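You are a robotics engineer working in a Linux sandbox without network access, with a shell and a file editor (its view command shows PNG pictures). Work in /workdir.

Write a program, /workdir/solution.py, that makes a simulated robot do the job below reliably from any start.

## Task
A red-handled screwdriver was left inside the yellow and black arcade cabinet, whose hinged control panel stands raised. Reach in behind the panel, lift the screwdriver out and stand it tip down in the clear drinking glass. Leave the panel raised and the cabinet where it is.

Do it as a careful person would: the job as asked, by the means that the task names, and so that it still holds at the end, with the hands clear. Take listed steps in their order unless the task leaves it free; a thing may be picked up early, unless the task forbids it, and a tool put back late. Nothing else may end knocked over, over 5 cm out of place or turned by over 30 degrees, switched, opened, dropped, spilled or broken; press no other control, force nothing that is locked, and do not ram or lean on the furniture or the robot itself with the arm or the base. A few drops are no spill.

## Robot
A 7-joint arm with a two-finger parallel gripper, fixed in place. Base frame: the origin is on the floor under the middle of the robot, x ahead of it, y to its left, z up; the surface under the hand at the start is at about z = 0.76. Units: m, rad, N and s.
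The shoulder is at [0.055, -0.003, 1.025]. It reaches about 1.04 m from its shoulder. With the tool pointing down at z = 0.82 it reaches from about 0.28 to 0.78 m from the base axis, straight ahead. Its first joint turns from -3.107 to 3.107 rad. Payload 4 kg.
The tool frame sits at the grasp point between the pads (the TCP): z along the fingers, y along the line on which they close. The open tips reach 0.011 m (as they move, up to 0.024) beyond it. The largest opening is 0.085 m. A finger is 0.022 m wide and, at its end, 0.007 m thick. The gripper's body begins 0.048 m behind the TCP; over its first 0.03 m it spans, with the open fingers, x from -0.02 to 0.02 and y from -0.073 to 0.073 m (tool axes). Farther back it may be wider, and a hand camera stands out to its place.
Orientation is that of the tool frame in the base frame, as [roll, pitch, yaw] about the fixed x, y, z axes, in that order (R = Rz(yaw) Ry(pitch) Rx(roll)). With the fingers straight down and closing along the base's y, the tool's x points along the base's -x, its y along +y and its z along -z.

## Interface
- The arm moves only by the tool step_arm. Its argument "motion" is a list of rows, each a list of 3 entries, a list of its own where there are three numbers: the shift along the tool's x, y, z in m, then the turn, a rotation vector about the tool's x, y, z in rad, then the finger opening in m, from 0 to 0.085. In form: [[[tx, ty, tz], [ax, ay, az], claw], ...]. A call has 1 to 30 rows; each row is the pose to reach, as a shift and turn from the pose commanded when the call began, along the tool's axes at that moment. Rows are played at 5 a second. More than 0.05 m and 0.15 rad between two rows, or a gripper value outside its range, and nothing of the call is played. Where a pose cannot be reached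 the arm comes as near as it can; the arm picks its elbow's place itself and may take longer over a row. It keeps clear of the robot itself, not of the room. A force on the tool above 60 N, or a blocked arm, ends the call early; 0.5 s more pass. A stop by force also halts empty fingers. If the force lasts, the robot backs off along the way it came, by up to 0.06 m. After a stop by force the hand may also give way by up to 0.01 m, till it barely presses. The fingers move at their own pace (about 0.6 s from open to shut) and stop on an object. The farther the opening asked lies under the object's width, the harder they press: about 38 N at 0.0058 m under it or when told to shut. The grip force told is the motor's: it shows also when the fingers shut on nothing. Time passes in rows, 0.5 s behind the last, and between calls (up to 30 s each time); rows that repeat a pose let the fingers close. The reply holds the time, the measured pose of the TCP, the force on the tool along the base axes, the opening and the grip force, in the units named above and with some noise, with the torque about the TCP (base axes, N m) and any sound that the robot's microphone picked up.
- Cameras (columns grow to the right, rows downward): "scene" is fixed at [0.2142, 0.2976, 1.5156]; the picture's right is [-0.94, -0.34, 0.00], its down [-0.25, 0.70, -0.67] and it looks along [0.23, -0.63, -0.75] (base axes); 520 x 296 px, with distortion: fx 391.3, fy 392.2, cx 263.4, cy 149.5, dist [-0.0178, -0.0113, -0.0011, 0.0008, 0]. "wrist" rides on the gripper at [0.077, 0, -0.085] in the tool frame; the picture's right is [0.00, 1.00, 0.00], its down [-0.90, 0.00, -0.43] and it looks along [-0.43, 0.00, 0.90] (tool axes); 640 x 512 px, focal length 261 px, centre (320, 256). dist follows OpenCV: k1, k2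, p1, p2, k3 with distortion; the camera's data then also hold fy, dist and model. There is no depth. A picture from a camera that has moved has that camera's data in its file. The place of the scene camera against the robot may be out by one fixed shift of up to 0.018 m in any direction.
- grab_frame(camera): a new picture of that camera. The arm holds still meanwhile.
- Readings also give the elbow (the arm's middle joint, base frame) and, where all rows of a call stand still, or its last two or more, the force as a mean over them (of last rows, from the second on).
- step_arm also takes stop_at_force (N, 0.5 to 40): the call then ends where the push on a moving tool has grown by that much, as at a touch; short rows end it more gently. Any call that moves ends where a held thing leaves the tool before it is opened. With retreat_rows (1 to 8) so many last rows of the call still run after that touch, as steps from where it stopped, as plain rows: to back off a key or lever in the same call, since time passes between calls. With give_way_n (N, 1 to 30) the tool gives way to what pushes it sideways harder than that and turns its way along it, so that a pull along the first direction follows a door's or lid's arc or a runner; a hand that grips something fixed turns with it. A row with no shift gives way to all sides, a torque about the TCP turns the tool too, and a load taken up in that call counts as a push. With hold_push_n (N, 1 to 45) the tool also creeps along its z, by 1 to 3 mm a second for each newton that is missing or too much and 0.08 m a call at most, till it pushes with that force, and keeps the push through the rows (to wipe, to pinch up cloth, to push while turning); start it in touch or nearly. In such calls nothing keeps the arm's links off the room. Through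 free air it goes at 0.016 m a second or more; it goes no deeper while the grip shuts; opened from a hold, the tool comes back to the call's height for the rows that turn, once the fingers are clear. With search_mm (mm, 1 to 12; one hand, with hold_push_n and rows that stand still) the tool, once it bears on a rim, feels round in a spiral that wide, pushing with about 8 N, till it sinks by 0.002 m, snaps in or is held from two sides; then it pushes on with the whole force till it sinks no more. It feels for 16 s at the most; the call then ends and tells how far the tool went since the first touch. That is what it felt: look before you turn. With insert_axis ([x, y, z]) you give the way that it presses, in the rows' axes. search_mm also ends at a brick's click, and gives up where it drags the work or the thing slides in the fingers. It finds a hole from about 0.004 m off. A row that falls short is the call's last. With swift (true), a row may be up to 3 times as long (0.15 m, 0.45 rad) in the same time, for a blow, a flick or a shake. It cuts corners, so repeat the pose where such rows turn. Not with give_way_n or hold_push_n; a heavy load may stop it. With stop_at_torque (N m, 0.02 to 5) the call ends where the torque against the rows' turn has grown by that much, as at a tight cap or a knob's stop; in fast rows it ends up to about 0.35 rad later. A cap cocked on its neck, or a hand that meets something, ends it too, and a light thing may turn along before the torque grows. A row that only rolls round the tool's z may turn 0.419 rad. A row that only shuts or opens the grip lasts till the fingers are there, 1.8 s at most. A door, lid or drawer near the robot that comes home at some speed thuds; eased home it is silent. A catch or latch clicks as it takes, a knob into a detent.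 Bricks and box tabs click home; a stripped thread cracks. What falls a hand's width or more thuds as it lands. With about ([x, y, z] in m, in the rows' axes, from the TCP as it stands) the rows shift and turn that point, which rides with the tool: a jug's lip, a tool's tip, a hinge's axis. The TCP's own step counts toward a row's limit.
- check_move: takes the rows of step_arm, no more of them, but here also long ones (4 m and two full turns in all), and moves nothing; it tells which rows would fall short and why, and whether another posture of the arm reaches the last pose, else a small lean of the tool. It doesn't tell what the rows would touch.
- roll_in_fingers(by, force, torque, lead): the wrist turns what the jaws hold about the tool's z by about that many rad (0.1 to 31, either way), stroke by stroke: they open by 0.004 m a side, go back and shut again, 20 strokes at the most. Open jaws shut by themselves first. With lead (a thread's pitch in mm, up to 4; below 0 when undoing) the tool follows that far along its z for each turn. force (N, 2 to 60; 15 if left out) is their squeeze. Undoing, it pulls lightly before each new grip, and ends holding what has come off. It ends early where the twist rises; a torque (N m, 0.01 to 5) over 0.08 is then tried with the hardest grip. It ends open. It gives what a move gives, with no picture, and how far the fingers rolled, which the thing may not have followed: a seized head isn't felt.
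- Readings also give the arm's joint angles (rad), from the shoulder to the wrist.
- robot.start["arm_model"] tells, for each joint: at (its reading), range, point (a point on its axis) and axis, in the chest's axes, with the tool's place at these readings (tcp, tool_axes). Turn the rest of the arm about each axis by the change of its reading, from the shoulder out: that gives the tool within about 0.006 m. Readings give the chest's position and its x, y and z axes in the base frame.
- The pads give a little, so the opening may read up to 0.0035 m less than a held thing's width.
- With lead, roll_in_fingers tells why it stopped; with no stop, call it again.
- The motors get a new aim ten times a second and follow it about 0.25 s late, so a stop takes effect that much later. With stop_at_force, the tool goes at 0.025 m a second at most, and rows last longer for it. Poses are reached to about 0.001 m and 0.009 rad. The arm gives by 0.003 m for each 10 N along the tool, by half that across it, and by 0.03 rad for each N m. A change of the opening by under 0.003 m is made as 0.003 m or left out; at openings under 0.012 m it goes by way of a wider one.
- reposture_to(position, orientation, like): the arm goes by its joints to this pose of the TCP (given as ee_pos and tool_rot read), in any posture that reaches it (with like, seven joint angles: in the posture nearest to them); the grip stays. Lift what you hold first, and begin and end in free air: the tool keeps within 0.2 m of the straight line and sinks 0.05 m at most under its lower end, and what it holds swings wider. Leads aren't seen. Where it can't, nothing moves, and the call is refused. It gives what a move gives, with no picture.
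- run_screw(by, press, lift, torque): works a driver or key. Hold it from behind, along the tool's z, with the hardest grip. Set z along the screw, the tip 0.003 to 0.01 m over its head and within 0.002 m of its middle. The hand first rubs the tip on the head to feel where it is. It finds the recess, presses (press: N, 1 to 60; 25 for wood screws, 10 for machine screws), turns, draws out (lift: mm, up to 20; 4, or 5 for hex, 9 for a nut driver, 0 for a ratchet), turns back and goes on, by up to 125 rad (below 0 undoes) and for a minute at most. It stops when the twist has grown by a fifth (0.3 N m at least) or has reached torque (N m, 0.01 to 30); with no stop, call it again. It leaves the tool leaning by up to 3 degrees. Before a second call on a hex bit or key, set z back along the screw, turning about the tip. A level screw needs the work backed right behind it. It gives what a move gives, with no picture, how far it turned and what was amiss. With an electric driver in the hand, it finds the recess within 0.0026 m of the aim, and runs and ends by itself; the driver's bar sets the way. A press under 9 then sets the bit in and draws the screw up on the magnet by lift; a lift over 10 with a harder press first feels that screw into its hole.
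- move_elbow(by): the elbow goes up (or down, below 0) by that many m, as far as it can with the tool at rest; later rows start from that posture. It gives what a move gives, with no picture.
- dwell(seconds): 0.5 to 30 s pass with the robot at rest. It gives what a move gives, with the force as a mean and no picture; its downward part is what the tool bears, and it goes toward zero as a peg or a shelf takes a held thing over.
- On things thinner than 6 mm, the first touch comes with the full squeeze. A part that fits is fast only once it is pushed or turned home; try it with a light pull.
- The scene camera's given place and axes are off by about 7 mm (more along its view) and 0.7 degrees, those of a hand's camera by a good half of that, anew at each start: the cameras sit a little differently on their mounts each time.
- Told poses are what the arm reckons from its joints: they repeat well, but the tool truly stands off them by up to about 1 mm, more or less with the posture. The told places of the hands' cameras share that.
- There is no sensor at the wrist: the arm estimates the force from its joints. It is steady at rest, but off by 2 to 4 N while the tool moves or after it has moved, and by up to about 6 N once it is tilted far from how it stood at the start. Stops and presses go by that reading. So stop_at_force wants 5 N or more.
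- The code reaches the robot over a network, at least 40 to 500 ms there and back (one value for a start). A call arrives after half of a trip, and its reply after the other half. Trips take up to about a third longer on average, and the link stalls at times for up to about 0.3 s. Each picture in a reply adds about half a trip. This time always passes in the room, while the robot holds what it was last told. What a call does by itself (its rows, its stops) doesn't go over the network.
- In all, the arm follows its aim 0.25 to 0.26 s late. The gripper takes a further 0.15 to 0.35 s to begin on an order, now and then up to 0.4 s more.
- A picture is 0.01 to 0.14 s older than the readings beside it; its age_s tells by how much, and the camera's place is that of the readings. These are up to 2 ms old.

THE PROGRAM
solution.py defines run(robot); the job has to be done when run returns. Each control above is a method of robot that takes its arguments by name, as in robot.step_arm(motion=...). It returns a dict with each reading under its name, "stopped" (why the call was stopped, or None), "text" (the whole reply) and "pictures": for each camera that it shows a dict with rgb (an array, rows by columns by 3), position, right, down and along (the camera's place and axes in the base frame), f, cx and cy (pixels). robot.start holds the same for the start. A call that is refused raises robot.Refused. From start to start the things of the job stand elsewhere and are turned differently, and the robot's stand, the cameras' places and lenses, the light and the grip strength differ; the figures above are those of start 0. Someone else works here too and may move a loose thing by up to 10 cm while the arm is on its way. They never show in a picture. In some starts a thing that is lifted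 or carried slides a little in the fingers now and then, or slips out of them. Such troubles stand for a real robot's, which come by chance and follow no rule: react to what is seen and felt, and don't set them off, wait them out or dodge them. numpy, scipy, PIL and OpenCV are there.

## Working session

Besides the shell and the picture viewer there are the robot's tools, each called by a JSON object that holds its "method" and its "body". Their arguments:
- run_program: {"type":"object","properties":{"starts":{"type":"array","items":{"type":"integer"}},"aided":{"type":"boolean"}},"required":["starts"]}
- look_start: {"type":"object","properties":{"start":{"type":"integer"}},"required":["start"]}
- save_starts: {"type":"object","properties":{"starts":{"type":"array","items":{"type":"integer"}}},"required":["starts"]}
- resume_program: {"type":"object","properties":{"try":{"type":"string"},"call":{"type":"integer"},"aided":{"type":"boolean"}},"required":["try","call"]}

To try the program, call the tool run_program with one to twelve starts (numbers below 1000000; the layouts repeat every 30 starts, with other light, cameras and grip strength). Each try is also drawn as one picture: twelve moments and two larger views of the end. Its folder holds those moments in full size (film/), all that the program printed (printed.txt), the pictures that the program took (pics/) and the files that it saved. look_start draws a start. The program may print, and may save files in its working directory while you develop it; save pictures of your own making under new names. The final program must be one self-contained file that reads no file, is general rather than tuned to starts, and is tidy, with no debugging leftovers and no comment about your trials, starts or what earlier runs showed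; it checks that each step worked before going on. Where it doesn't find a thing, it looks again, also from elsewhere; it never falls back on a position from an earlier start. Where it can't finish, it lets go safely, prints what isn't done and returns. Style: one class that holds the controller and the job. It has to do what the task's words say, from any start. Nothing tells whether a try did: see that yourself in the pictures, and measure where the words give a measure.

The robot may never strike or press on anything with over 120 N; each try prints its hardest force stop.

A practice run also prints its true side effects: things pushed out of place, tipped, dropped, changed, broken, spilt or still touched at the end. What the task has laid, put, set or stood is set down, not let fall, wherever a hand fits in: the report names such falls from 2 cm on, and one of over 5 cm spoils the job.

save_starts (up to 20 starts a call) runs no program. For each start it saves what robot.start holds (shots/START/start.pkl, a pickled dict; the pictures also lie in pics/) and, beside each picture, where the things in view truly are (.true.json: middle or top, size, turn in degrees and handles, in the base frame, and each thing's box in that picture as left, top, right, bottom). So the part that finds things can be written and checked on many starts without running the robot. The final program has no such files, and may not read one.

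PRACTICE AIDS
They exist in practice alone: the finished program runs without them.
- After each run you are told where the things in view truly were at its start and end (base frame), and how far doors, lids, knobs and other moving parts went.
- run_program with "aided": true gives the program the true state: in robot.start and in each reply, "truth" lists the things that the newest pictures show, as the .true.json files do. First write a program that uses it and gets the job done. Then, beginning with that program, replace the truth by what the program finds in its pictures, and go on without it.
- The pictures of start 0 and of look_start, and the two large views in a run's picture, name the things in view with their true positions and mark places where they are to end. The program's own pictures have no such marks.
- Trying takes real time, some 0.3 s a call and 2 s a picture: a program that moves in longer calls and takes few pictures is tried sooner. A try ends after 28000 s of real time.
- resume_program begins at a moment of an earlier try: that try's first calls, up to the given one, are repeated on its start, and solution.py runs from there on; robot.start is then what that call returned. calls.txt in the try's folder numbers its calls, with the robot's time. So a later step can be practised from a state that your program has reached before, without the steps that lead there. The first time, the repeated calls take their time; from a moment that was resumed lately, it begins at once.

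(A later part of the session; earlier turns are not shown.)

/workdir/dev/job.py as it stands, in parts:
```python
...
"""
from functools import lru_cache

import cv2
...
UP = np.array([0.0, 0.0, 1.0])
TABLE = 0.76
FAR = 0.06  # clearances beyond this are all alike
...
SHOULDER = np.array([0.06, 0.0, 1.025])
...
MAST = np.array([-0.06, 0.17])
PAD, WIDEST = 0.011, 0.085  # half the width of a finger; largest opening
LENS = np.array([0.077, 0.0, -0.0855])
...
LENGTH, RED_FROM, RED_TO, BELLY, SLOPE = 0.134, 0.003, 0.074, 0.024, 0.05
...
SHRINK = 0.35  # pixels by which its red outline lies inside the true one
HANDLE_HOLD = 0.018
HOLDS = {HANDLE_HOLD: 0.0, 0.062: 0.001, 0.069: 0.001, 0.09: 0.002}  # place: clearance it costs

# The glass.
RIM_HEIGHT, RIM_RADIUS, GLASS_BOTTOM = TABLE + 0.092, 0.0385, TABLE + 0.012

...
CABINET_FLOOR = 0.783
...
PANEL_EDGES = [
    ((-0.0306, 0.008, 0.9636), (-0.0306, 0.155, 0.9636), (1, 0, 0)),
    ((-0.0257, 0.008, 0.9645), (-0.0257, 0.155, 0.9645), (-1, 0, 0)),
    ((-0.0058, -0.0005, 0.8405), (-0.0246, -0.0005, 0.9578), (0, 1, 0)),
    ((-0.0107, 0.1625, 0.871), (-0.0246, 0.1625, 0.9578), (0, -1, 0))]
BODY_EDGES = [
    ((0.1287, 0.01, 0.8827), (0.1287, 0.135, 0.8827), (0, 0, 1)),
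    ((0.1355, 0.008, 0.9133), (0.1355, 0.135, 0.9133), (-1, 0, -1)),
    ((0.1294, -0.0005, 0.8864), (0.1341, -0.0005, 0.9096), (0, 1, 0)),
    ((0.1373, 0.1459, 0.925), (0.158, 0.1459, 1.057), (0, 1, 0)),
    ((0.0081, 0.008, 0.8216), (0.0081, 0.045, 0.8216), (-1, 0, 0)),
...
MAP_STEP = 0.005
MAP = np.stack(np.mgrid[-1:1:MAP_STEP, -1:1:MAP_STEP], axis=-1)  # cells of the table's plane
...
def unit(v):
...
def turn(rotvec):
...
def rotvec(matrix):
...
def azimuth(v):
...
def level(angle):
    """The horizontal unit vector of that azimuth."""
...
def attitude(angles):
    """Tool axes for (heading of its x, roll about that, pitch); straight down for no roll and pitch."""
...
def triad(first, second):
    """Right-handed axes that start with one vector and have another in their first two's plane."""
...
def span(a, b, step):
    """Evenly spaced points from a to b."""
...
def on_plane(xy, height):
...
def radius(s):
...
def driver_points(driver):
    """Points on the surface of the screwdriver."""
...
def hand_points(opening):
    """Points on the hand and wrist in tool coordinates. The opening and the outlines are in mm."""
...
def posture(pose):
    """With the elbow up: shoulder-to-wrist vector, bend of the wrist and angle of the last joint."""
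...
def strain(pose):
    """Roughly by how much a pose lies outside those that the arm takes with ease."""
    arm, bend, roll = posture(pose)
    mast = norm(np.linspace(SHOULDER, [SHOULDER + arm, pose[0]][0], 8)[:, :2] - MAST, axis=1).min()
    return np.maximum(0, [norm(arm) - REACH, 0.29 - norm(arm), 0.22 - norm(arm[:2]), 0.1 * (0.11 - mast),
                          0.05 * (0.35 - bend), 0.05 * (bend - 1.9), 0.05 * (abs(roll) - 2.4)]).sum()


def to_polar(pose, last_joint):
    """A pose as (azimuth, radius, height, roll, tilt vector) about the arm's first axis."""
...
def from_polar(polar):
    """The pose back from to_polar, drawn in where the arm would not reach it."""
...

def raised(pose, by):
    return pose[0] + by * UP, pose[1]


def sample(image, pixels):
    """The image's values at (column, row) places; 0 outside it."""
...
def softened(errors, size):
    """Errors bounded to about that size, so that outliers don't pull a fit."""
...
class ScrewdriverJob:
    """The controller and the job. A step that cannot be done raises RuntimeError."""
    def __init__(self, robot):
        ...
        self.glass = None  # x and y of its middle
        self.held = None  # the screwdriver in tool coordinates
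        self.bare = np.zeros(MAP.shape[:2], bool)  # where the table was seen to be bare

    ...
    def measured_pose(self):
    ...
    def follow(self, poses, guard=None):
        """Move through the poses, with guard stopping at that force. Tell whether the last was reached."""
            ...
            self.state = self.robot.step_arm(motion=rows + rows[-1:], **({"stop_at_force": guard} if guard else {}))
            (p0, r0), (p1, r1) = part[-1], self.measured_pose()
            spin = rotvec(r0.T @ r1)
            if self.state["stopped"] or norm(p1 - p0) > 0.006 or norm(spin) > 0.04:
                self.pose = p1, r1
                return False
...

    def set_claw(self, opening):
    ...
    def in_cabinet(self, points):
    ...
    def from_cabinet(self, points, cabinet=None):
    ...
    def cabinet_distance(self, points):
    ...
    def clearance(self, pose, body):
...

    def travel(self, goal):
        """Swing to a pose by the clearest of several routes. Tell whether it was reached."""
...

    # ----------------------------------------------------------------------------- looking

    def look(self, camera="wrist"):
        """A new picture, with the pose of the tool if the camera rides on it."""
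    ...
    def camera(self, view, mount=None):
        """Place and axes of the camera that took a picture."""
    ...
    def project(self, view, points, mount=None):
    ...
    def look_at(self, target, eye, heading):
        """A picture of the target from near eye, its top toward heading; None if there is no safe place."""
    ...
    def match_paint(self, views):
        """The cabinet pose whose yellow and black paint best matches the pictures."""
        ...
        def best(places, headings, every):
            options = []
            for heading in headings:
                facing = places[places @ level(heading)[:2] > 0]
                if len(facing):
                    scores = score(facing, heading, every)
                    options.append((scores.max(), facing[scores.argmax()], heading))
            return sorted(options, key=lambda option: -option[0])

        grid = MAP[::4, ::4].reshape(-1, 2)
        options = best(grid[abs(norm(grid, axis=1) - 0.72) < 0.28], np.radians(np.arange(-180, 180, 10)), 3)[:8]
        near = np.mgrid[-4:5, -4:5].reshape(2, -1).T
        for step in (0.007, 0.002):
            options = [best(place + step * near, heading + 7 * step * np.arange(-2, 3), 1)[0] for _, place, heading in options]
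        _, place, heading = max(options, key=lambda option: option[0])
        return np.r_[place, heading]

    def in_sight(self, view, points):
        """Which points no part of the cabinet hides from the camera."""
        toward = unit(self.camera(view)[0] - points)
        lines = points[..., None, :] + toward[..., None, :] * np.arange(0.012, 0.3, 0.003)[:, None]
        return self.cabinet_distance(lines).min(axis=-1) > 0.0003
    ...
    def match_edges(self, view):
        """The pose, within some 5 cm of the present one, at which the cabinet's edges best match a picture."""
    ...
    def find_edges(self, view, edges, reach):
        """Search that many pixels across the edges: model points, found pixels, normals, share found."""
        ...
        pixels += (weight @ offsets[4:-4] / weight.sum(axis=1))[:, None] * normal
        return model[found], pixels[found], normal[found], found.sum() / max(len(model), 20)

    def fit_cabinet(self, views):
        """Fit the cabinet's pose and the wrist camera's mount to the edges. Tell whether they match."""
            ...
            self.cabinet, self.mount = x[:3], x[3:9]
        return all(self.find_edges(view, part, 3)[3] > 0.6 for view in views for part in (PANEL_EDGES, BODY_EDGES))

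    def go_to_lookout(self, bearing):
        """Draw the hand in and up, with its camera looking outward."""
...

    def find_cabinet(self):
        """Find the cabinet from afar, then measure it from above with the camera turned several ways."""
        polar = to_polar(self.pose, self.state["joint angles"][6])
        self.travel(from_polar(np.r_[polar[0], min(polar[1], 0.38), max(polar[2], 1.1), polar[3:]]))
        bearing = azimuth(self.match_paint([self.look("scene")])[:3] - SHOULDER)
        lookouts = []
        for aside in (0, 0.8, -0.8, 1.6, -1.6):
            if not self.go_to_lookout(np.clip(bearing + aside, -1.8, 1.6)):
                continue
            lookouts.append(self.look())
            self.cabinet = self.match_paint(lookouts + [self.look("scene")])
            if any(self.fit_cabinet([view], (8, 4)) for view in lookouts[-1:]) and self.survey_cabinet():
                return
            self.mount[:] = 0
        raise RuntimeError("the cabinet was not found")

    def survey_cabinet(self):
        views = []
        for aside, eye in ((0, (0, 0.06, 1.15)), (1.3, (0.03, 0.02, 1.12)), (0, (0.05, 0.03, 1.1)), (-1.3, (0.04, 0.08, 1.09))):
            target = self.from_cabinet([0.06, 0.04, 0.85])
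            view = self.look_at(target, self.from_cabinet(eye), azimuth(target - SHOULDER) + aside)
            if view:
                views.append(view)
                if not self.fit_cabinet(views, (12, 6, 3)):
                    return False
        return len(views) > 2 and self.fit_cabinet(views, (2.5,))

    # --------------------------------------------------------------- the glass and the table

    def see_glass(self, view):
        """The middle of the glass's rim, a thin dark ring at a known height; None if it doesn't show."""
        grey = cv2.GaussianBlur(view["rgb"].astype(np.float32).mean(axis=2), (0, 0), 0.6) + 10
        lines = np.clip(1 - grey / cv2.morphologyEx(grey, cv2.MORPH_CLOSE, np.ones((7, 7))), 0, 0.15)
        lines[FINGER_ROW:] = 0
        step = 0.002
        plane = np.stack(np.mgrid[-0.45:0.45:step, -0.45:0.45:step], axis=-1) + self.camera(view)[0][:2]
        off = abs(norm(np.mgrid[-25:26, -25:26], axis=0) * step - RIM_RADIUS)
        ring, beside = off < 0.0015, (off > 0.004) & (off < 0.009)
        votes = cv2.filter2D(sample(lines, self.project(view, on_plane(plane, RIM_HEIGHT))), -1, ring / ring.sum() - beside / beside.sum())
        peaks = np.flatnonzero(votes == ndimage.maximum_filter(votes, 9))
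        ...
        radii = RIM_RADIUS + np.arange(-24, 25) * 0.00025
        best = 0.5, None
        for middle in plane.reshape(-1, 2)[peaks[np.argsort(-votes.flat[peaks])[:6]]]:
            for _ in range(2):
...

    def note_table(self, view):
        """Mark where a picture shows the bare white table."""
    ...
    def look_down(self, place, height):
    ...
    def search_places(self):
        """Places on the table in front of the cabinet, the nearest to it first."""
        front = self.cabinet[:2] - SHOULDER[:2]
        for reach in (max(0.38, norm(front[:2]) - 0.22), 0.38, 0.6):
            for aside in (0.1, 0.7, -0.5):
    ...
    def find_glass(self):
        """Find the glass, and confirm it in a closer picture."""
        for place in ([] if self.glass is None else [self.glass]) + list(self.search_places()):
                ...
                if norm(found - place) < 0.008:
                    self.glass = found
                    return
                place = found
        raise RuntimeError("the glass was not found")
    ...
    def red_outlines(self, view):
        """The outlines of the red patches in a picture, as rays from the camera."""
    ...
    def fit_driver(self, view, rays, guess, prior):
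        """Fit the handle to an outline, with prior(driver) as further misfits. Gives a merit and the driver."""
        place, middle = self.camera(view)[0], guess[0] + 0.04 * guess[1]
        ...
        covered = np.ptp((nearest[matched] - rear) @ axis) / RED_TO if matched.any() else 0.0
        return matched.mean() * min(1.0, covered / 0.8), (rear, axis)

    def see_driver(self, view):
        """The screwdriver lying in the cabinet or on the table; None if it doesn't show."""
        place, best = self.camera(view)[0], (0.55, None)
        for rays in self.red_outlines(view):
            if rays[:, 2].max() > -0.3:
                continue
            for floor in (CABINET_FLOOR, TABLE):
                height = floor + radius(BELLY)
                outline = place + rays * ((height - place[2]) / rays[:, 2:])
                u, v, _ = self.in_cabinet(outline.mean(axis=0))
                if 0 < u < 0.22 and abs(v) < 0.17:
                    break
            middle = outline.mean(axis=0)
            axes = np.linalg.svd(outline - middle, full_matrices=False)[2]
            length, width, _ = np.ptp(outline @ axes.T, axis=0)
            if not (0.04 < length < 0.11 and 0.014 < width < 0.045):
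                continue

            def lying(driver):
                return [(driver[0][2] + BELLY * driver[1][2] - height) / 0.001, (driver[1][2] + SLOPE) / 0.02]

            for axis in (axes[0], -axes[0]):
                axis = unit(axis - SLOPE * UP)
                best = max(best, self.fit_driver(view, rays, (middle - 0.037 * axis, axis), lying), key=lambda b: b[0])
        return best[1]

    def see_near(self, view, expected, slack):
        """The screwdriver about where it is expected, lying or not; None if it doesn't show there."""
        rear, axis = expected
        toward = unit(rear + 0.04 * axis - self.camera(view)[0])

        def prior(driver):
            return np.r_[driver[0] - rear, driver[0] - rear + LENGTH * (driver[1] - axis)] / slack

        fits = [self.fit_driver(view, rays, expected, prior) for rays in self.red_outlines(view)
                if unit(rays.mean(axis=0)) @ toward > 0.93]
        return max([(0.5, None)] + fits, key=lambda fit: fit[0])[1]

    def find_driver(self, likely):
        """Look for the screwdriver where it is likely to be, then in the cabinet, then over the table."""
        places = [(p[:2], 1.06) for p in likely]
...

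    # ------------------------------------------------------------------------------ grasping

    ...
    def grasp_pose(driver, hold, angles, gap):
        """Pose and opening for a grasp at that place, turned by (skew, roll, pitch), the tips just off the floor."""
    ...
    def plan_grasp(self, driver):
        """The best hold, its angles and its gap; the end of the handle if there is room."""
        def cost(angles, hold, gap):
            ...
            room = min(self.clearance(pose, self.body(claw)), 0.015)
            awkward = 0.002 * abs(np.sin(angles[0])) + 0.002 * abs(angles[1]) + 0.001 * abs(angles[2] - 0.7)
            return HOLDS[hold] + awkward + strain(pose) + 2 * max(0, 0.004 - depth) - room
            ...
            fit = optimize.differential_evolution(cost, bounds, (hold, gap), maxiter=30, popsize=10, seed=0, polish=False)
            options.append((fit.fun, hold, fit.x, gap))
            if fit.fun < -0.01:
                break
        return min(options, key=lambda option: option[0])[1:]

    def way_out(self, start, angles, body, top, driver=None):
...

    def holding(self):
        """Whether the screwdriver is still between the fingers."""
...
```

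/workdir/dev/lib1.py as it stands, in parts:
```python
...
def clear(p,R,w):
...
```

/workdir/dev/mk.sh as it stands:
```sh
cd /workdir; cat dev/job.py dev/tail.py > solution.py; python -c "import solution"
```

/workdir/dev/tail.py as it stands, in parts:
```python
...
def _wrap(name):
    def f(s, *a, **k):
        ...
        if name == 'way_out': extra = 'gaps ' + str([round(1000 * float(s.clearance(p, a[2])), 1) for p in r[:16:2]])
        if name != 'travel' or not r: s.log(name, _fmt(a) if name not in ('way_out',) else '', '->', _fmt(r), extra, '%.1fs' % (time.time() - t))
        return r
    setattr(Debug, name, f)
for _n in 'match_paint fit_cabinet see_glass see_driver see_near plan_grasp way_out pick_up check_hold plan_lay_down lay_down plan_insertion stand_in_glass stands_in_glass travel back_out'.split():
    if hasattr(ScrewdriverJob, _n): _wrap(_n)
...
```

```bash
cd /workdir && cat > dev/ed.py <<'EOF'
class Ed:
    def __init__(s,p='dev/job.py'): s.p=p; s.s=open(p).read()
    def rep(s,a,b):
        assert s.s.count(a)==1,(s.s.count(a),a)
        s.s=s.s.replace(a,b)
    def between(s,a,b,new):
        assert s.s.count(a)==1,(s.s.count(a),a)
        i=s.s.index(a); j=s.s.index(b,i) if b else len(s.s); s.s=s.s[:i]+new+s.s[j:]
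    def save(s): open(s.p,'w').write(s.s)
EOF
python - <<'EOF'
import sys; sys.path.insert(0,'dev')
from ed import Ed
e=Ed()
e.rep('TABLE + 0.092, 0.0385, TABLE','TABLE + 0.092, 0.0378, TABLE')
e.rep('HANDLE_HOLD = 0.018\n','HANDLE_HOLD, HANDLE_PITCH = 0.018, 0.6\n')
e.rep('''    mast = norm(np.linspace(SHOULDER, [SHOULDER + arm, pose[0]][0], 8)[:, :2] - MAST, axis=1).min()''',
'''    mast = norm(np.linspace(SHOULDER, SHOULDER + arm, 8)[:, :2] - MAST, axis=1).min()''')
e.rep('''        self.held = None  # the screwdriver in tool coordinates
''','''        self.driver = None  # the screwdriver where it was last seen lying
        self.held = None  # the screwdriver in tool coordinates, while it is held
''')
e.rep('''            (p0, r0), (p1, r1) = part[-1], self.measured_pose()
''','''            (p0, r0), (p1, r1) = part[-1], self.measured_pose()
            if self.state["opening"] < EMPTY:
                self.held = None
''')
e.rep('PAD, WIDEST = 0.011, 0.085  # half the width of a finger; largest opening','PAD = 0.011  # half the width of a finger\nEMPTY, WIDEST = 0.0012, 0.085  # openings')
e.between('    def travel(self, goal):','    # ----------------------------------------------------------------------------- looking','''    def plan_route(self, goal):
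        """Poses along the clearest of several swings about the arm's first axis; None if all are blocked."""
        start = to_polar(self.pose, self.state["joint angles"][6])
        end = to_polar(goal, posture(goal)[2])
        routes = [[start, end]]
        for height in (max(start[2], end[2]), 1.0, 1.06, 1.12):
            for reach in (1.0, 0.5, 0.38):
                up = [np.r_[c[:2], max(c[2], height), c[3:]] for c in (start, end)]
                inward = [np.r_[c[0], min(c[1], reach), c[2:]] for c in up]
                routes.append([start, up[0], *inward, up[1], end])
        body, scale, options = self.body(), np.array([0.6, 1, 1, 0.3, 0.3, 0.3]), []
        least = min(0.008, self.clearance(self.pose, body) - 0.001)
        for route in routes:
            poses = [from_polar(c / scale) for a, b in zip(route, route[1:])
                     for c in span(a * scale, b * scale, 0.02)[1:]] + [goal]
            gaps = np.array([self.clearance(pose, body) for pose in poses])
            if gaps.min() > least:
                effort = sum(1e-5 + 0.003 * strain(pose) for pose in poses)
                options.append((np.sum(np.maximum(0, 0.04 - gaps) ** 2) + effort, poses))
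        return cheapest(options)

    def travel(self, goal):
        """Go to a pose through free air. Tell whether it was reached."""
        for _ in range(2):
            poses = self.plan_route(goal)
            if poses and self.follow(poses):
                return True
            if self.state["stopped"]:
                break
        return False

''')
e.rep('''def raised(pose, by):''','''def cheapest(options):
    """Of (cost, choice) pairs, the choice with the least cost; None if there are none."""
    return min(options, key=lambda option: option[0], default=(0, None))[1]


def raised(pose, by):''')
e.rep('''        return all(self.find_edges(view, part, 3)[3] > 0.6 for view in views for part in (PANEL_EDGES, BODY_EDGES))
''','''        return all(self.edges_match(view, PANEL_EDGES + BODY_EDGES) for view in views)

    def edges_match(self, view, edges):
        return self.find_edges(view, edges, 3)[3] > 0.55
''')
e.rep('found.sum() / max(len(model), 20)','found.sum() / max(len(model), 4 * len(edges))')
e.between('    def find_cabinet(self):','    # --------------------------------------------------------------- the glass and the table','''    def find_cabinet(self):
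        """Find the cabinet from afar, then measure it from above."""
        polar = to_polar(self.pose, self.state["joint angles"][6])
        self.travel(from_polar(np.r_[polar[0], min(polar[1], 0.38), max(polar[2], 1.1), polar[3:]]))
        bearing = azimuth(self.match_paint([self.look("scene")])[:2] - SHOULDER[:2])
        lookouts = []
        for aside in (0, 0.4, -0.4, 1.0, -1.0, 1.7, -1.7):
            self.cabinet, self.mount = None, np.zeros(6)
            if self.go_to_lookout(np.clip(bearing + aside, -1.8, 1.6)):
                lookouts.append(self.look())
                self.cabinet = self.match_paint(lookouts[-3:] + [self.look("scene")])
                self.cabinet = self.match_edges(lookouts[-1])
                if self.fit_cabinet(lookouts[-1:]) and self.survey_cabinet(lookouts[-1:]):
                    return
        raise RuntimeError("the cabinet was not found")

    def look_at_cabinet(self, eye, aside=0.0):
        target = self.from_cabinet([0.06, 0.04, 0.85])
        return self.look_at(target, self.from_cabinet(eye), azimuth(target - SHOULDER) + aside)

    def survey_cabinet(self, views):
        """Add pictures with the camera turned several ways, which tells its errors from the cabinet's pose."""
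        for eye, aside in (((0, 0.06, 1.15), 0), ((0.03, 0.02, 1.12), 1.3), ((0.05, 0.03, 1.1), 0), ((0.04, 0.08, 1.09), -1.3)):
            view = self.look_at_cabinet(eye, aside)
            if view:
                views = views + [view]
                if not self.fit_cabinet(views):
                    return False
        return len(views) > 3

    def check_cabinet(self):
        """Confirm that the cabinet stands where it did, with its panel raised."""
        for eye in ((-0.06, 0.06, 1.17), (0, 0.06, 1.15), (0.03, 0.0, 1.12)):
            view = self.look_at_cabinet(eye)
            if view and self.edges_match(view, BODY_EDGES) and self.edges_match(view, PANEL_EDGES):
                return
        raise RuntimeError("the cabinet was not seen in its place with the panel raised")

''')
e.between('        best = 0.5, None\n        for middle in plane','    def note_table','''        options = []
        for middle in plane.reshape(-1, 2)[peaks[np.argsort(-votes.flat[peaks])[:6]]]:
            circle = np.r_[middle, RIM_RADIUS]
            for _ in range(2):
                pixels = self.project(view, on_plane(circle[:2] + spokes[:, None] * radii[:, None], RIM_HEIGHT))
                profile, shown = sample(grey, pixels) + 1, self.shown(view, pixels).all(axis=1)
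                dip = 1 - profile[:, 12:-12] / np.minimum(profile[:, :-24], profile[:, 24:])
                rim = (circle[:2] + spokes * radii[12:-12][dip.argmax(axis=1), None])[shown & (dip.max(axis=1) > 0.06)]

                def errors(c):
                    return (norm(rim - c[:2], axis=1) - c[2]) / 0.0007

                circle = optimize.least_squares(lambda c: np.r_[softened(errors(c), 1), (c[2] - RIM_RADIUS) / 0.0004],
                                                circle, x_scale=0.001).x
            matched = np.sum(abs(errors(circle)) < 1)
            if matched > max(26, 0.7 * shown.sum()) and abs(circle[2] - RIM_RADIUS) < 0.002:
                options.append((-matched, circle[:2]))
        return cheapest(options)

''')
e.rep('''        front = self.cabinet[:2] - SHOULDER[:2]
        for reach in (max(0.38, norm(front[:2]) - 0.22), 0.38, 0.6):''','''        front = self.cabinet[:2] - SHOULDER[:2]
        for reach in (max(0.38, norm(front) - 0.22), 0.38, 0.6):''')
e.between('    def see_driver(self, view):','    # ------------------------------------------------------------------------------ grasping','''    def see_driver(self, view):
        """The screwdriver lying in the cabinet or on the table; None if it doesn't show."""
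        place, options = self.camera(view)[0], []
        for rays in self.red_outlines(view):
            if rays[:, 2].max() > -0.3:
                continue
            for floor in (CABINET_FLOOR, TABLE):
                height = floor + radius(BELLY)
                outline = place + rays * ((height - place[2]) / rays[:, 2:])
                u, v, _ = self.in_cabinet(outline.mean(axis=0))
                if 0 < u < 0.22 and abs(v) < 0.17:
                    break
            middle = outline.mean(axis=0)
            axes = np.linalg.svd(outline - middle, full_matrices=False)[2]
            length, width, _ = np.ptp(outline @ axes.T, axis=0)
            if not (0.04 < length < 0.11 and 0.014 < width < 0.045 and self.in_sight(view, middle)):
                continue

            def lying(driver):
                return [(driver[0][2] + BELLY * driver[1][2] - height) / 0.001, (driver[1][2] + SLOPE) / 0.02]

            for axis in unit(np.array([axes[0], -axes[0]]) - SLOPE * UP):
                options.append(self.fit_driver(view, rays, (middle - 0.037 * axis, axis), lying))
        return cheapest([option for option in options if option[0] < 0.4])

    def see_near(self, view, guesses, slack):
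        """The screwdriver about where one of the guesses has it, lying or not; None if it doesn't show there."""
        options = []
        for rays in self.red_outlines(view):
            for rear, axis in guesses:
                def prior(driver):
                    return np.r_[driver[0] - rear, driver[0] - rear + LENGTH * (driver[1] - axis)] / slack

                if unit(rays.mean(axis=0)) @ unit(rear + 0.04 * axis - self.camera(view)[0]) > 0.97:
                    options.append(self.fit_driver(view, rays, (rear, axis), prior))
        return cheapest([option for option in options if option[0] < 0.45])

    def stands_in_glass(self, view):
        """Whether a picture shows the screwdriver tip down in the glass, leaning on its rim."""
        bottom, guesses = on_plane(self.glass, GLASS_BOTTOM), []
        for bearing in np.arange(8) * np.pi / 4:
            axis = -np.cos(0.55) * UP - np.sin(0.55) * level(bearing)
            guesses.append((bottom - 0.028 * level(bearing) - LENGTH * axis, axis))
        seen = self.see_near(view, guesses, 0.02)
        if seen is None:
            return False
        tip = seen[0] + LENGTH * seen[1] - bottom
        return seen[1][2] < -0.7 and norm(tip[:2]) < RIM_RADIUS + 0.008 and abs(tip[2]) < 0.02

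    def find_driver(self, likely):
        """Look for the screwdriver where it is likely to be, then in the cabinet, then over the table."""
        places = [(p[:2], 1.06) for p in likely]
        places += [(self.from_cabinet([u, v, 0])[:2], 1.1) for u, v in ((0.06, 0.04), (0.04, -0.06), (0.02, 0.11))]
        for place, height in places + [(p, 1.17) for p in self.search_places()]:
            view = self.look_down(place, height)
            self.driver = self.see_driver(view) if view else None
            if self.driver:
                return
        raise RuntimeError("the screwdriver was not found")

''')
e.rep('Gives a merit and the driver."""','Gives the share unexplained and the driver."""')
e.rep('return matched.mean() * min(1.0, covered / 0.8), (rear, axis)','return 1 - matched.mean() * min(1.0, covered / 0.8), (rear, axis)')
e.rep('0.001 * abs(angles[2] - 0.7)','0.001 * abs(angles[2] - HANDLE_PITCH)')
e.rep('''            options.append((fit.fun, hold, fit.x, gap))
            if fit.fun < -0.01:
                break
        return min(options, key=lambda option: option[0])[1:]''','''            options.append((fit.fun, (hold, fit.x, gap)))
            if fit.fun < -0.01:
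                break
        return cheapest(options)''')
e.between('    def holding(self):',None,'''    def still_lies(self, tolerance):
        """Look again; tell whether the screwdriver lies where it did, and note where it does if not."""
        (rear, axis), seen = self.driver, self.see_driver(self.look())
        if seen:
            shifts = (seen[0] - rear + np.outer([BELLY, RED_TO], seen[1] - axis)) @ triad(axis, UP)
            if (abs(shifts) < [2 * tolerance, np.inf, tolerance]).all():
                return True
        self.driver = seen
        return False

    def back_out(self, way):
        self.follow([pose for pose in way if pose[0][2] > self.pose[0][2]], guard=15)

    def pick_up(self):
        """Grasp the screwdriver where it was seen and lift it clear. If that works, it is then held."""
        driver = self.driver
        hold, angles, gap = self.plan_grasp(driver)
        (position, axes), claw, _ = self.grasp_pose(driver, hold, angles, gap)
        angles = angles + [azimuth(driver[1]), 0, 0]
        covered = self.cabinet_distance(position + np.outer(span(0, 0.2, 0.02), UP)).min() < FAR
        top = 1.04 if covered else position[2] + 0.16
        way = self.way_out(position, angles, self.body(claw), top, driver)
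        if min(self.clearance(pose, self.body(claw)) for pose in way) < 0.002:
            raise RuntimeError("there is no room to grasp the screwdriver")
        self.set_claw(claw)
        if not self.travel(way[-1]):
            return
        if not (self.follow(way[:11:-1], guard=8) and self.still_lies(0.0018)):
            return self.back_out(way)
        self.driver = None
        self.follow(way[11::-1], guard=8)
        if self.pose[0][2] > position[2] + 0.004:
            return self.back_out(way)
        self.set_claw(0.0)
        if abs(self.state["opening"] - 2 * radius(hold)) > 0.006 or self.state["opening"] < EMPTY:
            self.set_claw(claw)
            return self.back_out(way)
        position, axes = self.measured_pose()
        axis = unit(driver[1] @ axes * [1, 0, 1])
        self.held = (driver[0] + hold * driver[1] - position) @ axes * [1, 0, 1] - hold * axis, axis
        way = self.way_out(way[0][0], angles, self.body(), top)
        if not self.follow(way[1:], guard=10):
            self.back_out(way)

    def check_hold(self, view):
        """Measure how the screwdriver sits in the fingers. Tell whether it was seen there."""
        position, axes = view["tool"]
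        seen = self.see_near(view, [(position + axes @ self.held[0], axes @ self.held[1])], 0.005)
        if seen:
            self.held = (seen[0] - position) @ axes, seen[1] @ axes
        return seen is not None

    def let_go(self, opening):
        self.held = None
        self.set_claw(opening)
        self.follow([raised(self.pose, 0.08)], guard=10)

    # ------------------------------------------------------------------------- laying it down

    def plan_lay_down(self):
        """A pose that lays the held screwdriver on bare table, where its handle can be taken; None if none."""
        labels, _ = ndimage.label(ndimage.binary_opening(self.bare, iterations=3))
        around = labels[(norm(MAP - self.glass, axis=2) < 0.2) & (labels > 0)]
        if not around.size:
            return None
        room = ndimage.distance_transform_edt(labels == np.bincount(around).argmax()) * MAP_STEP
        body, (rear, axis) = self.body(), self.held
        flat = triad(unit(level(0) - SLOPE * UP), -UP) @ triad(axis, UP).T
        height = TABLE + 0.0005 - (body @ flat[2]).min()
        places = MAP[::4, ::4][room[::4, ::4] > 0.04]
        headings = np.arange(24) * np.pi / 12
        costs = []
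        for heading in headings:
            stations = places[:, None] + np.outer(span(0, LENGTH, 0.03) - HANDLE_HOLD, level(heading)[:2])
            margin = np.minimum(sample(room.T, (stations + 1) / MAP_STEP), norm(stations - self.glass, axis=2) - 0.07).min(axis=1)
            costs.append(0.15 * norm(places - self.pose[0][:2], axis=1) - np.minimum(margin, 0.06) + (margin < 0.03))
        best = 0.5, None
        for h, p in zip(*np.unravel_index(np.argsort(costs, axis=None), np.shape(costs))):
            if costs[h][p] >= best[0]:
                break
            axes = turn(headings[h] * UP) @ flat
            pose = on_plane(places[p] - (axes @ (rear + HANDLE_HOLD * axis))[:2], height), axes
            regrasp = on_plane(places[p], TABLE + 0.025), attitude([headings[h], 0, HANDLE_PITCH])
            cost = costs[h][p] + 10 * sum(strain(raised(q, by)) for q in (pose, regrasp) for by in (0, 0.16))
            if cost < best[0]:
                cost += 5 * sum(max(0, 0.05 - self.clearance(q, body)) for q in (pose, regrasp))
                best = min(best, (cost, pose), key=lambda option: option[0])
        return best[1]

    def lay_down(self):
        """Lay the held screwdriver on the table."""
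        for place in self.search_places():
            pose = self.plan_lay_down() if self.held else None
            view = self.look_down(place, 1.17) if self.held and not pose else None
            if view:
                self.note_table(view)
            if pose and self.travel(raised(pose, 0.2)) and self.held:
                view, before = self.look(), driver_points(self.held)
                self.check_glass(view)
                self.check_hold(view)
                slid = norm(driver_points(self.held) - before, axis=1).max() > 0.012
                if not slid and self.clearance(pose, self.body()) > 0.02 and self.follow([raised(pose, 0.03)]):
                    self.follow([raised(pose, -0.001)], guard=6)
                    return self.let_go(self.state["opening"] + 0.022)
        if self.held:
            raise RuntimeError("no place was reached to lay the screwdriver down")

    # ----------------------------------------------------------------- standing it in the glass

    def check_glass(self, view):
        """Note where a picture shows the glass. Tell whether it does."""
        seen = self.see_glass(view)
        self.glass = self.glass if seen is None else seen
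        return seen is not None

    def tip_in_glass(self, axes, height):
        """The pose that holds the tip so high over the glass's bottom, the handle coming down next to the rim."""
        pointing = axes @ self.held[1]
        aside = unit(pointing[:2]) * (0.08 * norm(pointing[:2]) / -pointing[2] - 0.022) * (height < 0.08)
        return on_plane(self.glass + aside, GLASS_BOTTOM + height) - axes @ (self.held[0] + LENGTH * self.held[1]), axes

    def plan_insertion(self):
        """Tool axes with which the tip reaches the bottom, the hand clear of the rim; None if there are none."""
        hand, options = hand_points(45), []
        for lean in (0.42, 0.28):
            for bearing in np.arange(36) * np.pi / 18:
                axes = triad(-np.cos(lean) * UP - np.sin(lean) * level(bearing), level(bearing)) @ triad(self.held[1], UP).T
                inside, over = self.tip_in_glass(axes, 0), self.tip_in_glass(axes, 0.11)
                if self.clearance(inside, hand) > 0.005:
                    crowding = sum(max(0, 0.04 - self.clearance(*a)) for a in ((over, hand), (inside, hand[hand[:, 2] < -0.06])))
                    change = norm(rotvec(self.pose[1].T @ axes))
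                    options.append((strain(inside) + strain(over) + crowding + 0.002 * change - 0.01 * lean, axes))
        return cheapest(options)

    def stand_in_glass(self):
        """Lower the screwdriver into the glass and let go, if it is held so that this can be done."""
        for _ in range(6):
            axes = self.plan_insertion() if self.held else None
            if axes is None:
                return
            over = self.tip_in_glass(axes, 0.11)
            if not (self.travel(over) and self.held):
                continue
            view = self.look()
            if not self.check_hold(view):
                return
            if not self.check_glass(view):
                self.find_glass()
            elif norm(self.tip_in_glass(axes, 0.11)[0] - over[0]) < 0.02 and self.lower_tip(axes):
                return self.let_go(0.045)

    def lower_tip(self, axes):
        """From over the glass to its bottom, with a look halfway. Comes up again unless it gets there."""
        over, hand = self.tip_in_glass(axes, 0.11), hand_points(45)
        if self.follow([over, self.tip_in_glass(axes, 0.045)], guard=6) and self.held:
            view = self.look()
            if self.check_glass(view) and self.check_hold(view):
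                inside = self.tip_in_glass(axes, 0)
                if norm((inside[0] - self.pose[0])[:2]) < 0.015 and self.clearance(inside, hand) > 0.002:
                    self.follow([inside], guard=6)
                    if self.held and self.pose[0][2] < inside[0][2] + 0.012:
                        return True
        self.follow([over], guard=15)
        return False

    # ------------------------------------------------------------------------------- the job

    def move_driver(self):
        """Pick the screwdriver up and bring it on, until a picture shows it standing in the glass."""
        likely = []
        for _ in range(12):
            if not self.driver:
                self.find_driver(likely)
            self.pick_up()
            self.stand_in_glass()
            self.lay_down()
            likely = [self.pose[0]]
            if norm(self.pose[0][:2] - self.glass) < 0.1 and self.stands_in_glass(self.find_glass()):
                return
        raise RuntimeError("the screwdriver could not be brought into the glass")

    def give_up(self):
        """Put down what is held, on the table or else on what lies under it, and lift the hand clear."""
        with suppress(RuntimeError):
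            self.lay_down()
        if self.held:
            self.follow([raised(self.pose, TABLE - self.pose[0][2])], guard=6)
            self.let_go(self.state["opening"] + 0.008)

    def run(self):
        try:
            self.set_claw(0.04)
            self.find_cabinet()
            self.find_glass()
            self.move_driver()
            print("The screwdriver stands tip down in the glass.")
            self.check_cabinet()
            print("The cabinet stands in its place with the panel raised.")
        except (RuntimeError, self.robot.Refused) as problem:
            print(f"Not done: {problem}.")
            self.give_up()


def run(robot):
    ScrewdriverJob(robot).run()
''')
e.rep('from functools import lru_cache\n','from contextlib import suppress\nfrom functools import lru_cache\n')
e.rep('''"""Find the glass, and confirm it in a closer picture."""''','''"""Find the glass, and confirm it in a closer picture. Gives that picture."""''')
e.rep('''                    self.glass = found
                    return
''','''                    self.glass = found
                    return view
''')
e.save()
t=Ed('dev/tail.py')
t.rep("plan_insertion stand_in_glass stands_in_glass travel back_out","plan_insertion lower_tip stands_in_glass travel back_out still_lies check_cabinet match_edges")
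t.rep("        if name != 'travel' or not r: s.log(name, _fmt(a) if name not in ('way_out',) else '',","        if name == 'see_near' or name == 'plan_grasp': a = ()\n        if name != 'travel' or not r: s.log(name, _fmt(a) if name not in ('way_out',) else '',")
t.save()
EOF
cat > dev/t10.py <<'EOF'
import sys; sys.path.insert(0,'dev')
from v import *
for run in ['9','10.4','10.12','10.25']:
    V=load(run); out=[]
    for v in V:
        if 'tool' not in v or v['n']<7: continue
        use(v); g=J.see_glass(v); T=v['dbg']['truth']
        if 'rinsing glass' in T: out.append((v['n'],None if g is None else round(1000*float(norm(g-T['rinsing glass']['centre'][:2])),1)))
    print(run,out)
    if run=='10.25': continue
    use(V[-1]); print(' stands',J.stands_in_glass(V[-1]))
    k=[v for v in V if v['dbg']['held'] is not None][0]; use(k); J.bare=np.unpackbits(np.load(glob.glob(f"runs/{int(run.split('.')[0]):03d}_start{run.partition('.')[2] or '*'}/bare.npy")[0])).reshape(400,400)>0
    if run!='10.12':
        J.pose=(np.array([0.65,-0.23,1.04]),np.eye(3)); J.state={'opening':0.0155}; p=J.plan_lay_down(); print(' lay',p[0],azimuth(p[1]@J.held[1]),posture(p))
EOF
python dev/t10.py
```

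```text
9 [(7, 1.6), (8, 0.4), (9, None), (10, None), (11, None), (16, 0.4), (17, 0.9), (18, None)]
 stands True
 lay [0.517  0.2598 0.7898] 2.0943951023931953 (array([0.4978, 0.1891, 0.0634]), np.float64(0.8630739725168358), np.float64(1.9700257940817414))
10.4 [(7, 0.8), (8, 0.1), (9, None), (10, None), (15, 0.5), (16, 0.5), (17, 0.7)]
 stands True
 lay [0.5174 0.2591 0.7903] 2.0943951023931953 (array([0.5007, 0.1842, 0.0625]), np.float64(0.8724626023582366), np.float64(1.9916664452947428))
10.12 [(7, 3.0), (8, 0.7), (9, None), (10, None), (11, None), (12, None), (13, None), (14, None), (15, 1.0), (16, 1.0), (17, 0.8), (18, 1.7), (19, 3.0), (20, None), (21, 0.7), (22, 1.5), (23, 1.1), (24, 0.4), (25, 1.0), (26, 1.0), (27, 1.2), (28, 1.1), (29, 2.6), (30, 1.7), (31, 2.8), (32, None), (33, 0.4), (34, None)]
 stands True
10.25 [(7, 2.4), (8, 1.1), (9, 2.6), (10, 1.1), (11, None), (12, 1.6), (13, 0.6), (14, 1.5), (15, 0.9), (16, None), (17, None), (18, None)]
```

```bash
cd /workdir && cat > dev/t11.py <<'EOF'
import sys; sys.path.insert(0,'dev')
from v import *
V=load('10.4'); k=V[11]; use(k); J.state={'opening':0.0155}
bare=np.unpackbits(np.load("runs/010_start4/bare.npy")).reshape(400,400)>0
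im=np.dstack([bare*200]*3).astype(np.uint8)
body,(rear,axis)=J.body(),J.held
flat = triad(unit(level(0) - SLOPE * UP), -UP) @ triad(axis, UP).T
height = TABLE + 0.0005 - (body @ flat[2]).min()
print(J.held)
for place in [(0.33,0.0),(0.36,0.08),(0.40,0.12),(0.42,0.18),(0.28,-0.2),(0.26,-0.28)]:
    place=np.array(place); row=[]
    for h in np.radians(np.arange(-180,180,30)):
        axes = turn(h * UP) @ flat
        pose = on_plane(place - (axes @ (rear + HANDLE_HOLD * axis))[:2], height), axes
        regrasp = on_plane(place, TABLE + 0.025), attitude([h, 0, HANDLE_PITCH])
        row.append('%d/%d/%d'%(1000*sum(strain(raised(pose,b)) for b in (0,.16)),1000*sum(strain(raised(regrasp,b)) for b in (0,.16)),1000*min(J.clearance(q,body) for q in (pose,regrasp))))
    print(place,' '.join(row))
    cv2.circle(im,(int((place[1]+1)/MAP_STEP),int((place[0]+1)/MAP_STEP)),2,(255,0,0),-1)
for p,c in ((J.glass,(0,0,255)),(J.cabinet[:2],(255,255,0)),(SHOULDER[:2],(0,255,0)),((0.517,0.26),(255,0,255))): cv2.circle(im,(int((p[1]+1)/MAP_STEP),int((p[0]+1)/MAP_STEP)),4,c,-1)
from PIL import Image; Image.fromarray(cv2.resize(im[180:370,60:340][::-1,::-1],None,fx=2,fy=2,interpolation=0)).save('dev/m.png')
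EOF
python dev/t11.py
```

```text
(array([-0.0652,  0.    , -0.0021]), array([ 0.945 , -0.    ,  0.3271]))
[0.33 0.  ] 74/74/-3 42/54/14 13/37/3 15/29/11 38/82/-36 70/353/12 99/585/2 70/353/12 38/82/-1 15/29/1 13/37/-21 42/54/-1
[0.36 0.08] 57/62/60 57/62/60 23/40/60 3/25/29 0/25/41 6/97/60 25/364/60 24/363/60 6/96/60 0/24/27 3/25/33 23/40/60
[0.4  0.12] 50/56/60 61/64/60 24/39/60 0/19/60 0/15/60 2/41/60 11/165/60 13/222/60 5/70/60 0/18/60 0/14/59 14/32/60
[0.42 0.18] 40/47/60 69/70/60 31/41/60 0/17/60 0/9/60 0/17/60 6/67/60 10/111/60 4/49/60 0/13/60 0/9/60 4/22/60
[ 0.28 -0.2 ] 27/43/33 6/28/-1 0/25/2 17/100/31 44/386/43 52/426/40 21/155/41 0/28/5 4/26/12 21/40/38 54/60/43 60/64/40
[ 0.26 -0.28] 9/31/59 0/15/59 0/23/59 7/95/60 15/304/60 10/183/60 1/40/60 0/16/60 4/24/60 31/44/60 67/69/60 45/53/60
```

View /workdir/dev/m.png

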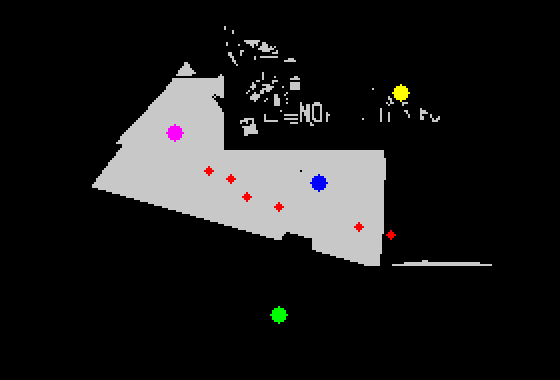

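```bash
cd /workdir && sed -i 's/0.05 \* (abs(roll) - 2.4)/0.05 * (abs(roll) - 2.65)/' dev/job.py && python dev/t10.py | grep lay; sh dev/mk.sh
```

```text
 lay [0.377  0.1998 0.7898] 2.0943951023931953 (array([0.3578, 0.1291, 0.0634]), np.float64(0.5666713013734131), np.float64(2.19083127518139))
 lay [0.508  0.252  0.7903] 2.356194490192345 (array([0.5092, 0.1908, 0.0625]), np.float64(0.9572661561281193), np.float64(2.199587267054386))
```

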